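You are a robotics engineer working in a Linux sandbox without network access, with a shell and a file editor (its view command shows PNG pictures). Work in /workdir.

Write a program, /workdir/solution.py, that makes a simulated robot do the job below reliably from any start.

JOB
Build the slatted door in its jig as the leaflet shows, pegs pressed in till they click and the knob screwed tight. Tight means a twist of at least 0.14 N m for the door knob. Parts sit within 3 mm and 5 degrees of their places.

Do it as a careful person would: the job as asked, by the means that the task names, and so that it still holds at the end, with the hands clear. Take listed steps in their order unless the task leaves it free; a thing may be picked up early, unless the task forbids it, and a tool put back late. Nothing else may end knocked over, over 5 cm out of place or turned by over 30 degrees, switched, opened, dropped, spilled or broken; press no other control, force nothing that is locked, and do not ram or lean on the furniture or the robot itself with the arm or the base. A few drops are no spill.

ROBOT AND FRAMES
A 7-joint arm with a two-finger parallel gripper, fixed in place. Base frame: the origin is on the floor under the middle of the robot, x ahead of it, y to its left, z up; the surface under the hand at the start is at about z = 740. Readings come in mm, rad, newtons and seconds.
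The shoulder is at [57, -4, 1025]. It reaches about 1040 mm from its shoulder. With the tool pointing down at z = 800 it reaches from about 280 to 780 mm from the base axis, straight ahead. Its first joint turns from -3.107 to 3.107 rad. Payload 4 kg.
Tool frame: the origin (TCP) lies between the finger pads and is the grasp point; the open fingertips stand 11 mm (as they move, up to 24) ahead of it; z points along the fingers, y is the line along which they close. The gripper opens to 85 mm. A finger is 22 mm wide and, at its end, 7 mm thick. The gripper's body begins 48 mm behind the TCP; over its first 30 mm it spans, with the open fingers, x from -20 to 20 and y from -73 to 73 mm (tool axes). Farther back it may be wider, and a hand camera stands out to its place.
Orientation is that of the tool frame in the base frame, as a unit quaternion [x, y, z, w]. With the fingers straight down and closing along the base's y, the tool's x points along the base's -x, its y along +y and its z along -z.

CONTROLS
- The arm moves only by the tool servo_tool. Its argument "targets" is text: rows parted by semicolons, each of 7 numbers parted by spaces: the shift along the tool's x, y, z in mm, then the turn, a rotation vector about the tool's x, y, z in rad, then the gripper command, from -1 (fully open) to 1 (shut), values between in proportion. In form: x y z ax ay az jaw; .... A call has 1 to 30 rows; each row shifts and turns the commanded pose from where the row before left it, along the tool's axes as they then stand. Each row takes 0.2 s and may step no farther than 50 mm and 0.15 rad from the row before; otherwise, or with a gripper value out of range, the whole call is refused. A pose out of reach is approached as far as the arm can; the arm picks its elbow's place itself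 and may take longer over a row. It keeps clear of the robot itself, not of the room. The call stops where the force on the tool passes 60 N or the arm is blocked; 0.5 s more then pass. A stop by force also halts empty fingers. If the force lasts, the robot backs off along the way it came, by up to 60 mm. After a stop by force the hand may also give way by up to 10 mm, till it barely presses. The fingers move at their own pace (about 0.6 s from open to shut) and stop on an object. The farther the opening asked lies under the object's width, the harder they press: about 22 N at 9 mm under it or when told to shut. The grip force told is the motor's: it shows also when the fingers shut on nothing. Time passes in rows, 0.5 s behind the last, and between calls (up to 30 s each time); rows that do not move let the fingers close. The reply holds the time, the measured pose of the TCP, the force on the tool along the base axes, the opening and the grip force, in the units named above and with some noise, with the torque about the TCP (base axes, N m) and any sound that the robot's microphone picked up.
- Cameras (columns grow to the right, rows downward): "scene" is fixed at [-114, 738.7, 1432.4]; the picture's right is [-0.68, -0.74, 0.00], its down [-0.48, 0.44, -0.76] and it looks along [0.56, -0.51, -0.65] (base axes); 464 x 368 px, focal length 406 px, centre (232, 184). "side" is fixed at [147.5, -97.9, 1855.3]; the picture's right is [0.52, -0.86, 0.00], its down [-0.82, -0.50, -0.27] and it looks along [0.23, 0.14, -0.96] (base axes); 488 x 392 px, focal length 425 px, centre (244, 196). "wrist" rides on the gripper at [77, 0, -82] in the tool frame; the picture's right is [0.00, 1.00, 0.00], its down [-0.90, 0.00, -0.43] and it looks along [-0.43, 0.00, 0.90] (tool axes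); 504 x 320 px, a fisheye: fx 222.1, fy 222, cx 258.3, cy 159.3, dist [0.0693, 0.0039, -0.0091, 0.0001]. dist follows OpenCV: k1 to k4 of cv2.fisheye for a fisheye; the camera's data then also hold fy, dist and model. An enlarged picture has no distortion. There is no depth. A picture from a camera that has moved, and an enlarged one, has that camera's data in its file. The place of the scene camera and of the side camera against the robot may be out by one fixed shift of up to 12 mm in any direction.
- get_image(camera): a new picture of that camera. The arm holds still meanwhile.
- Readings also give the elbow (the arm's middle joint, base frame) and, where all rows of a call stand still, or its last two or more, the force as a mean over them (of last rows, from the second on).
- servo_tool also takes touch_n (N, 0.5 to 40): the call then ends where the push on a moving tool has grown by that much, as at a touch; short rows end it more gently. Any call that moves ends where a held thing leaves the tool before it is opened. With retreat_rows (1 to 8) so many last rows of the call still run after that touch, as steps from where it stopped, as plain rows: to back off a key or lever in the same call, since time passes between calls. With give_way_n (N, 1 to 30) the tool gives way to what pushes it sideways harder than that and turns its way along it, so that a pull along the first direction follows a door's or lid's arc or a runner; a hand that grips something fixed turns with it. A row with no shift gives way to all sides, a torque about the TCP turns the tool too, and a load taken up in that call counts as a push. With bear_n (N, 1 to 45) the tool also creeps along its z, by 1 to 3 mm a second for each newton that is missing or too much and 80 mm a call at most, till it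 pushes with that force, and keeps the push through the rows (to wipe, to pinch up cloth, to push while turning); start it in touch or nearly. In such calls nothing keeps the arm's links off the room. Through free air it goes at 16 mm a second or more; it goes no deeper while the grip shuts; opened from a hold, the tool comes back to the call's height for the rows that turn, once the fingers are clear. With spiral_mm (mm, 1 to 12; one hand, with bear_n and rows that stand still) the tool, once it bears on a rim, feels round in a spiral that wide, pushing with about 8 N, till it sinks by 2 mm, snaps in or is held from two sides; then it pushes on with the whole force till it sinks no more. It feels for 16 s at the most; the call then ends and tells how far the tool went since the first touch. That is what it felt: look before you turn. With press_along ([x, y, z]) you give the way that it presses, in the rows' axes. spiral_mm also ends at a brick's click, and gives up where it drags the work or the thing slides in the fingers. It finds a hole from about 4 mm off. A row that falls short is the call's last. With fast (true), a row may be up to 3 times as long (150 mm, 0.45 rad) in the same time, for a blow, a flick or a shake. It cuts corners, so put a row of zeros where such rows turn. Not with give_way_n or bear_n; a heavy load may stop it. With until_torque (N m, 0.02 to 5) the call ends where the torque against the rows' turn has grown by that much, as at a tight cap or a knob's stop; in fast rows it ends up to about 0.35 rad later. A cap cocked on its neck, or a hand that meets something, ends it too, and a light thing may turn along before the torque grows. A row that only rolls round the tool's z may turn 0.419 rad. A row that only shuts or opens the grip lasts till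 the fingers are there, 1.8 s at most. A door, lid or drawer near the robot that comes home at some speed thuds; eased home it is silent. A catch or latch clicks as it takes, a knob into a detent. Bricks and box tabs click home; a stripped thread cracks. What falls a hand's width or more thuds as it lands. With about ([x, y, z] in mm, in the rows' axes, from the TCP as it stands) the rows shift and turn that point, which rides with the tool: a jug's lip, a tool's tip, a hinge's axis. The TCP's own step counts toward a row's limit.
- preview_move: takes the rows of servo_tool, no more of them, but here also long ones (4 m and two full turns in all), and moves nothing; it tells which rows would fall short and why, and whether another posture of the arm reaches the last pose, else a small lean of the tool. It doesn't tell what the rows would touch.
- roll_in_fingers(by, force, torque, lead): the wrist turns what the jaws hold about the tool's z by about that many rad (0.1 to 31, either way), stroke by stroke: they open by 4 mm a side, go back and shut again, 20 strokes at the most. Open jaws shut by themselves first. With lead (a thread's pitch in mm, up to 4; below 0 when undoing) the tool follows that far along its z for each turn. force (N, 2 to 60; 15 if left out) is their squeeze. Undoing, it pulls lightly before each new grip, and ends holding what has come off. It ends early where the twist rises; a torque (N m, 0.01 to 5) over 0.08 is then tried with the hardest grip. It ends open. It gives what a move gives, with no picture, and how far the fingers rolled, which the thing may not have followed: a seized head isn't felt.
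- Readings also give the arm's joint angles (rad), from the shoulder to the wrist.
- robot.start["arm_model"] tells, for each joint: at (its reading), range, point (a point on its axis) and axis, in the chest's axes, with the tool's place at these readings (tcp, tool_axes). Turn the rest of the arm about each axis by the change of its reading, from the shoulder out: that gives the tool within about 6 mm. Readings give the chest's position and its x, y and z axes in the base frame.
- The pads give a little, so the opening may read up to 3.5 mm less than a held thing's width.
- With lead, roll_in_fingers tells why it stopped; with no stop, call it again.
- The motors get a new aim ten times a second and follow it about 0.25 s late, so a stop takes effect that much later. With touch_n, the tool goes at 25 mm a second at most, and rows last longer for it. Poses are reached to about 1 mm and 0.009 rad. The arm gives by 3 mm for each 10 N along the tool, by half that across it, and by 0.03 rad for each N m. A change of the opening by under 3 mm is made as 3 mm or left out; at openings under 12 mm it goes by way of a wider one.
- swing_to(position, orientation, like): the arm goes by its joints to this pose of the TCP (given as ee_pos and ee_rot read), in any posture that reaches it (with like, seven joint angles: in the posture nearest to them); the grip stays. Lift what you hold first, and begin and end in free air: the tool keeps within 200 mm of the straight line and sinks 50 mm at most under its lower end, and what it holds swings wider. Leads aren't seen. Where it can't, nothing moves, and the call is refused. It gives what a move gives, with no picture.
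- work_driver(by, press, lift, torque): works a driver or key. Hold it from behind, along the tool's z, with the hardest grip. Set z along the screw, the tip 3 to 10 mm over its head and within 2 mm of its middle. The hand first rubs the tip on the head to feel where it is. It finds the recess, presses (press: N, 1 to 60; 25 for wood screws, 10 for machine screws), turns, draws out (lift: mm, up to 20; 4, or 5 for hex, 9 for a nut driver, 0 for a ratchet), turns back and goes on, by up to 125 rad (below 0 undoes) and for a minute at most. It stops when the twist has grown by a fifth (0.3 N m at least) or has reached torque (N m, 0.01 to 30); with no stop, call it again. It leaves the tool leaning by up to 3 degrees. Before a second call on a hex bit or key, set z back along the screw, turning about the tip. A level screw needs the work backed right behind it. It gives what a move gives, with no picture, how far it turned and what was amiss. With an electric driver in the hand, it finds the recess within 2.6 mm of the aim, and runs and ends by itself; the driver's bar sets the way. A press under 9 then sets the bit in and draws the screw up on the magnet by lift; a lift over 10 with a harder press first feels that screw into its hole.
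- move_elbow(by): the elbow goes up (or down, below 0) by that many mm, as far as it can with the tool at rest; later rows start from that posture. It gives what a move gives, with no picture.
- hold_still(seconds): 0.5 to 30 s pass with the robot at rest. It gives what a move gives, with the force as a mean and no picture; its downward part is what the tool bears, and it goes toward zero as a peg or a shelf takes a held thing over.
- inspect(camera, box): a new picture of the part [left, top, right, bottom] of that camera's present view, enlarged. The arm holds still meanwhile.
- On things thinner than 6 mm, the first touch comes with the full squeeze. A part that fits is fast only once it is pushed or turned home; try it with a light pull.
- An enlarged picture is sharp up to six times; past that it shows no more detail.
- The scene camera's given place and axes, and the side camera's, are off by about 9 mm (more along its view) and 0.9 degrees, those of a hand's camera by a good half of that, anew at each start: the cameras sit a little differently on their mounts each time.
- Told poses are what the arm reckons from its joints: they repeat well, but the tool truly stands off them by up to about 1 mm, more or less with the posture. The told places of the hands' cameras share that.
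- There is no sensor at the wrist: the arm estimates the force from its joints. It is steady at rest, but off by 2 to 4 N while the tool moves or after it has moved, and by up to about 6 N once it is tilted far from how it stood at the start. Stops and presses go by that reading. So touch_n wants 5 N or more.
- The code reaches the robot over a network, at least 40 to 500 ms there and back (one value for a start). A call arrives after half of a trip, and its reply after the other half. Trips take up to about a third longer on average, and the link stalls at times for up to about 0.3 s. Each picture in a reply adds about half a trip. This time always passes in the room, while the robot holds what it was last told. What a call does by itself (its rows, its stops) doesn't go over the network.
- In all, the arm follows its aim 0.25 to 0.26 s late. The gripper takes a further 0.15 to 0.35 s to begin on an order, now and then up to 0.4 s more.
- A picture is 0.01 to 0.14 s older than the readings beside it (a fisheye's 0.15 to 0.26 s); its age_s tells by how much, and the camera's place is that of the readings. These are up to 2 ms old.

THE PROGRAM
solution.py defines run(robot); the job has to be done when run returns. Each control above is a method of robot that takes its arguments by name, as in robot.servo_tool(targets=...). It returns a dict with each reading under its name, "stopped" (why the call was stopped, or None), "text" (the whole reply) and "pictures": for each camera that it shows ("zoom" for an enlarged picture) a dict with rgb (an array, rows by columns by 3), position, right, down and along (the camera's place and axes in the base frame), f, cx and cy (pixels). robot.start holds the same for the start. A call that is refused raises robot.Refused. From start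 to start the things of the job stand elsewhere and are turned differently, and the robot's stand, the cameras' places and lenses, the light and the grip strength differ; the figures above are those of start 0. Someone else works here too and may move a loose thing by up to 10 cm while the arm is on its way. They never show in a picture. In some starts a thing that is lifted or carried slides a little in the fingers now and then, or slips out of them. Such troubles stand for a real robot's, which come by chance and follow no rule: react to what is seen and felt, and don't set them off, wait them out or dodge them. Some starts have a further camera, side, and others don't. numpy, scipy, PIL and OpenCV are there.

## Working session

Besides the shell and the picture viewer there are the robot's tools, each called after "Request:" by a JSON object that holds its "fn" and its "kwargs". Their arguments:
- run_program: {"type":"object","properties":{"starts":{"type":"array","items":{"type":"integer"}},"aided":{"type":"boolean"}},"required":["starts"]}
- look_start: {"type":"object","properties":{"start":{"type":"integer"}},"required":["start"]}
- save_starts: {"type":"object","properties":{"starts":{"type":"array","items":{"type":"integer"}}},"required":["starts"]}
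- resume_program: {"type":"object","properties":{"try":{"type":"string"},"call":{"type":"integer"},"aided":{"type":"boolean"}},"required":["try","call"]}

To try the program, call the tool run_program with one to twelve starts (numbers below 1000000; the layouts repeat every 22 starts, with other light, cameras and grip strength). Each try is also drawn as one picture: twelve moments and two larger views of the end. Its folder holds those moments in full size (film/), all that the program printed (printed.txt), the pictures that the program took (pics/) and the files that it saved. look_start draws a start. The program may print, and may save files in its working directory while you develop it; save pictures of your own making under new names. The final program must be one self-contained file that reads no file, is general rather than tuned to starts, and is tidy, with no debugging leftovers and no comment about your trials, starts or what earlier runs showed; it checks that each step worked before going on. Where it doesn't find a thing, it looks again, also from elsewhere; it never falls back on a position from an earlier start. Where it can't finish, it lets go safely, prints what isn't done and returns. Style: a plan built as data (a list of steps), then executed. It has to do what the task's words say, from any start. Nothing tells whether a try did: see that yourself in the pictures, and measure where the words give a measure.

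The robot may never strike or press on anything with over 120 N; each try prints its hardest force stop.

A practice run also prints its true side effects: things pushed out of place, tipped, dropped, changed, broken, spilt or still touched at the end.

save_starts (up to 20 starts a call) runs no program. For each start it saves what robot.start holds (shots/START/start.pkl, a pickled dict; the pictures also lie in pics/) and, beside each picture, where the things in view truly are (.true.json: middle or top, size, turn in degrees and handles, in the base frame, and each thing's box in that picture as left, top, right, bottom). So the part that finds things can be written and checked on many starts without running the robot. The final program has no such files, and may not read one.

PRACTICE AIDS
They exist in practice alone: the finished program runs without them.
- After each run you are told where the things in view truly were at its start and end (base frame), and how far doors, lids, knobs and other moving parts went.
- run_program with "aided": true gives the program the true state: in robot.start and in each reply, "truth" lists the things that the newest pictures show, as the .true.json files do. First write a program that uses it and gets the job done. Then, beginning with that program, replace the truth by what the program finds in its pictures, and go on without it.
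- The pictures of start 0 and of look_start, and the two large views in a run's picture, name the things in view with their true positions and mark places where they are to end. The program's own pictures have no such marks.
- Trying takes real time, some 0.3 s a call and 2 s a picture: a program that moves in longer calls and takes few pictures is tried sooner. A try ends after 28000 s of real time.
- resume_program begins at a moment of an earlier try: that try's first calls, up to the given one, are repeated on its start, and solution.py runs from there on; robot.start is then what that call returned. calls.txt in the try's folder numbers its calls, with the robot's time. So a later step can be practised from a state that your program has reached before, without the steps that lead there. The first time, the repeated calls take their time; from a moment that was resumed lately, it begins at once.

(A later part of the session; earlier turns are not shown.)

View /workdir/v/m2.png

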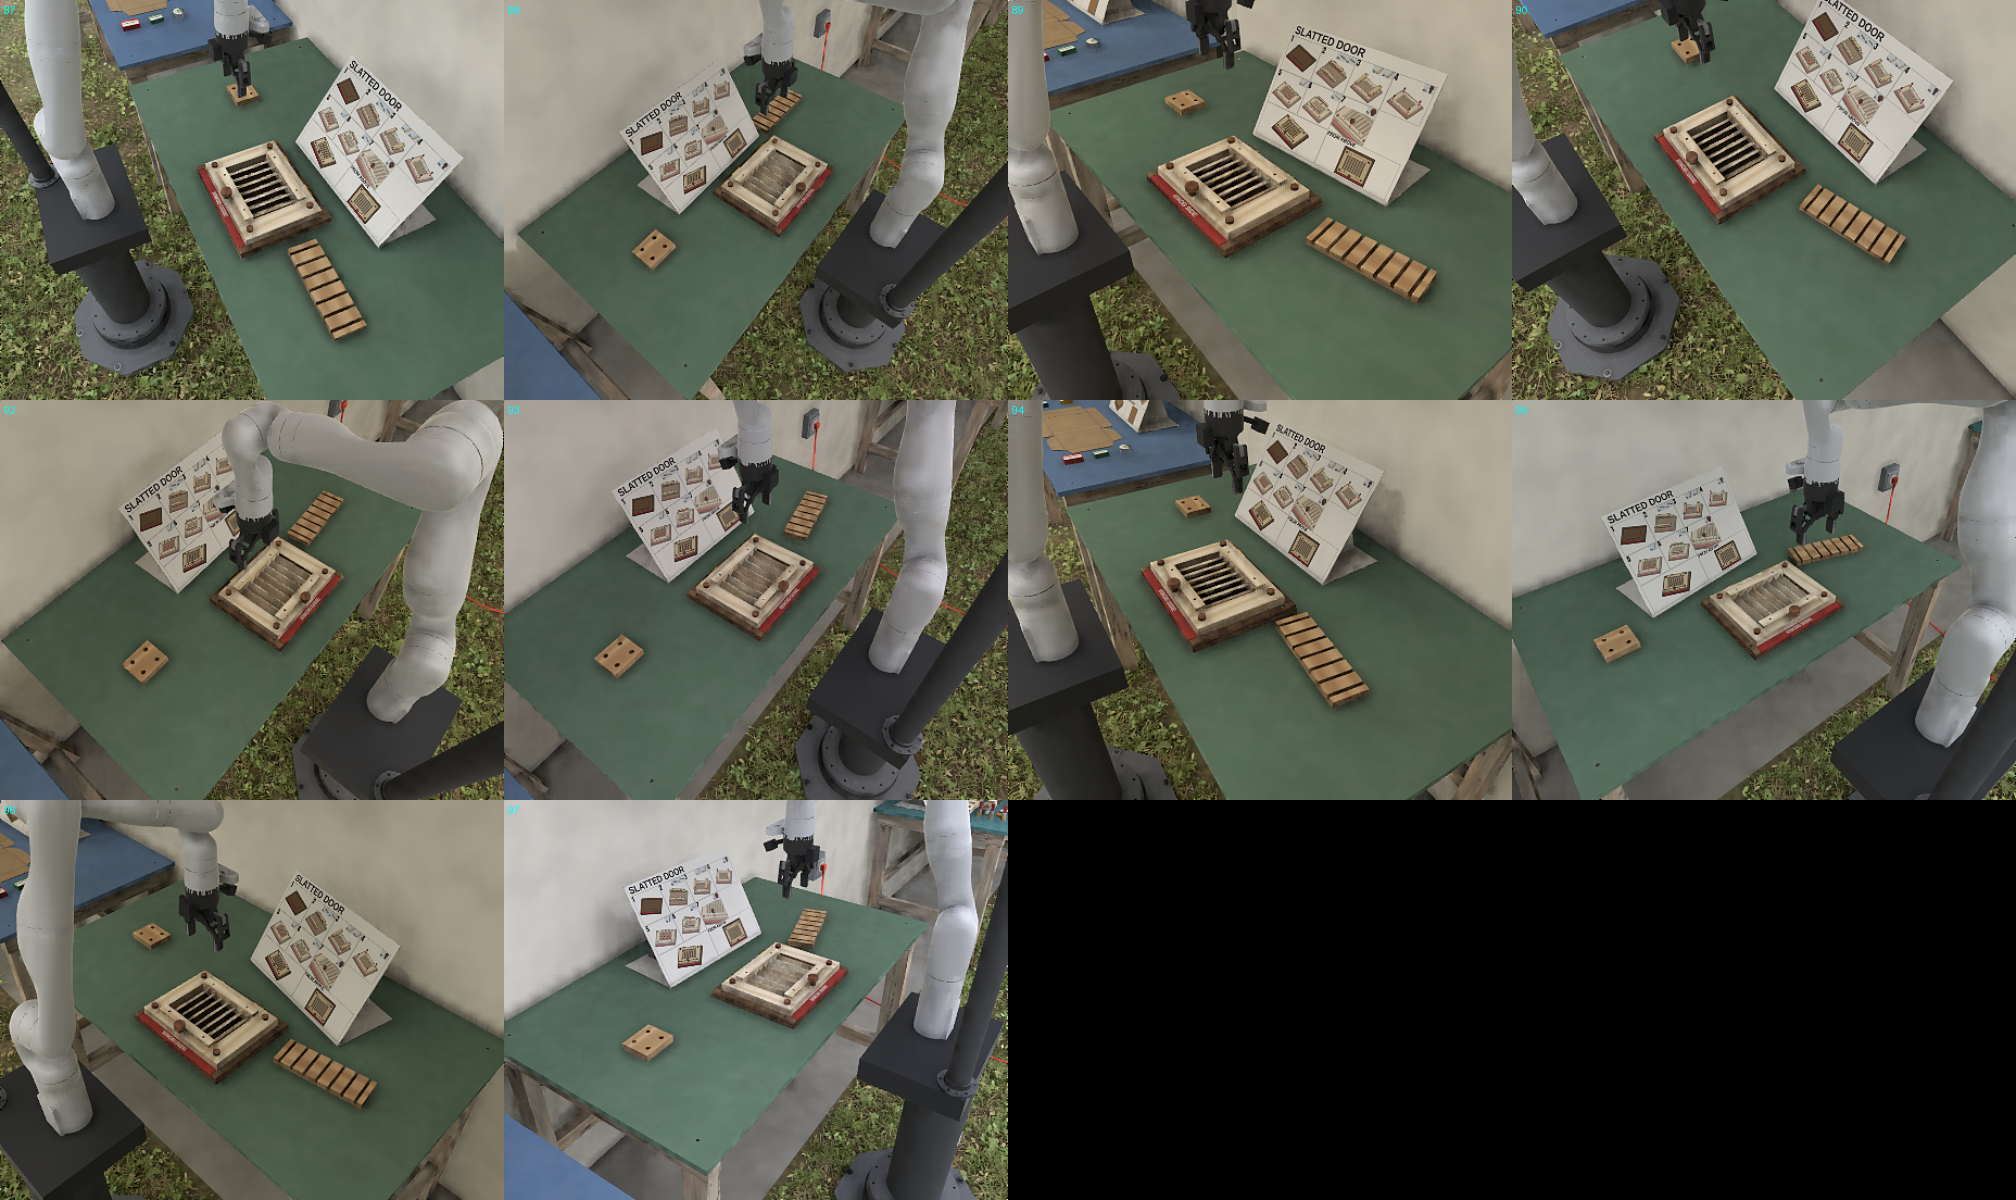

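View /workdir/v/m.png

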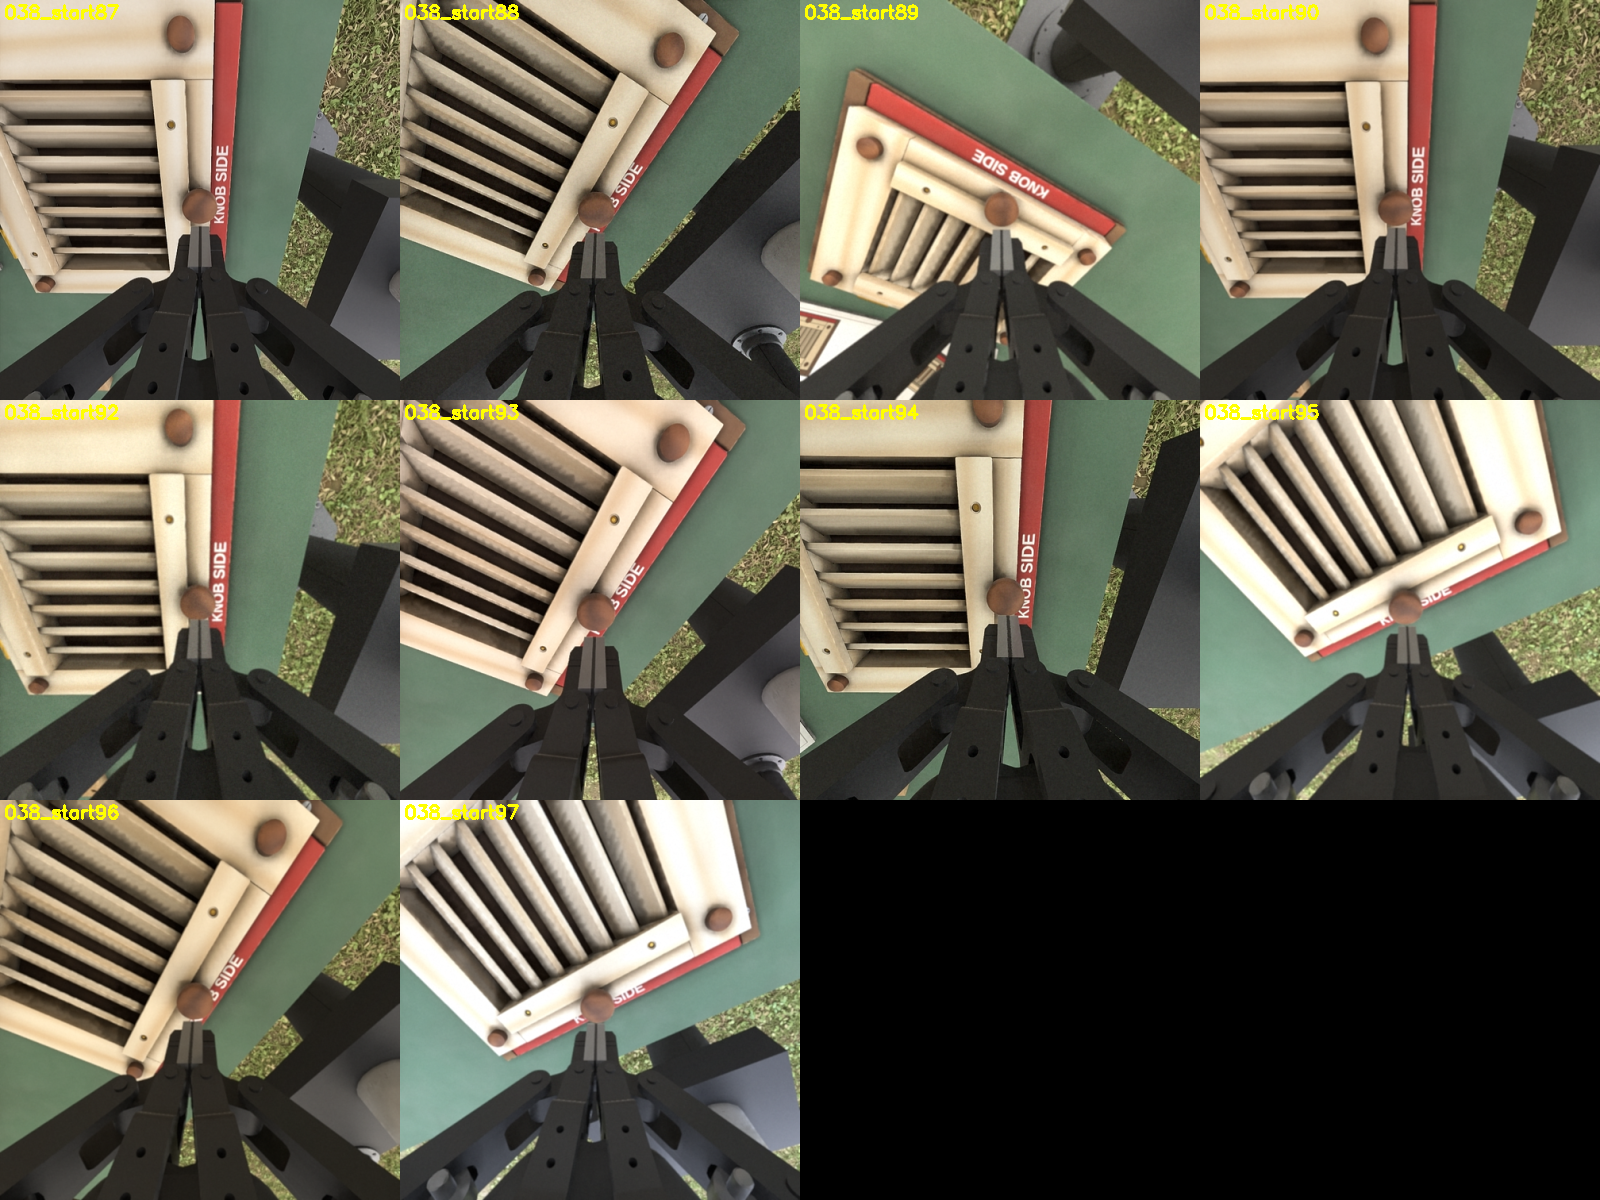

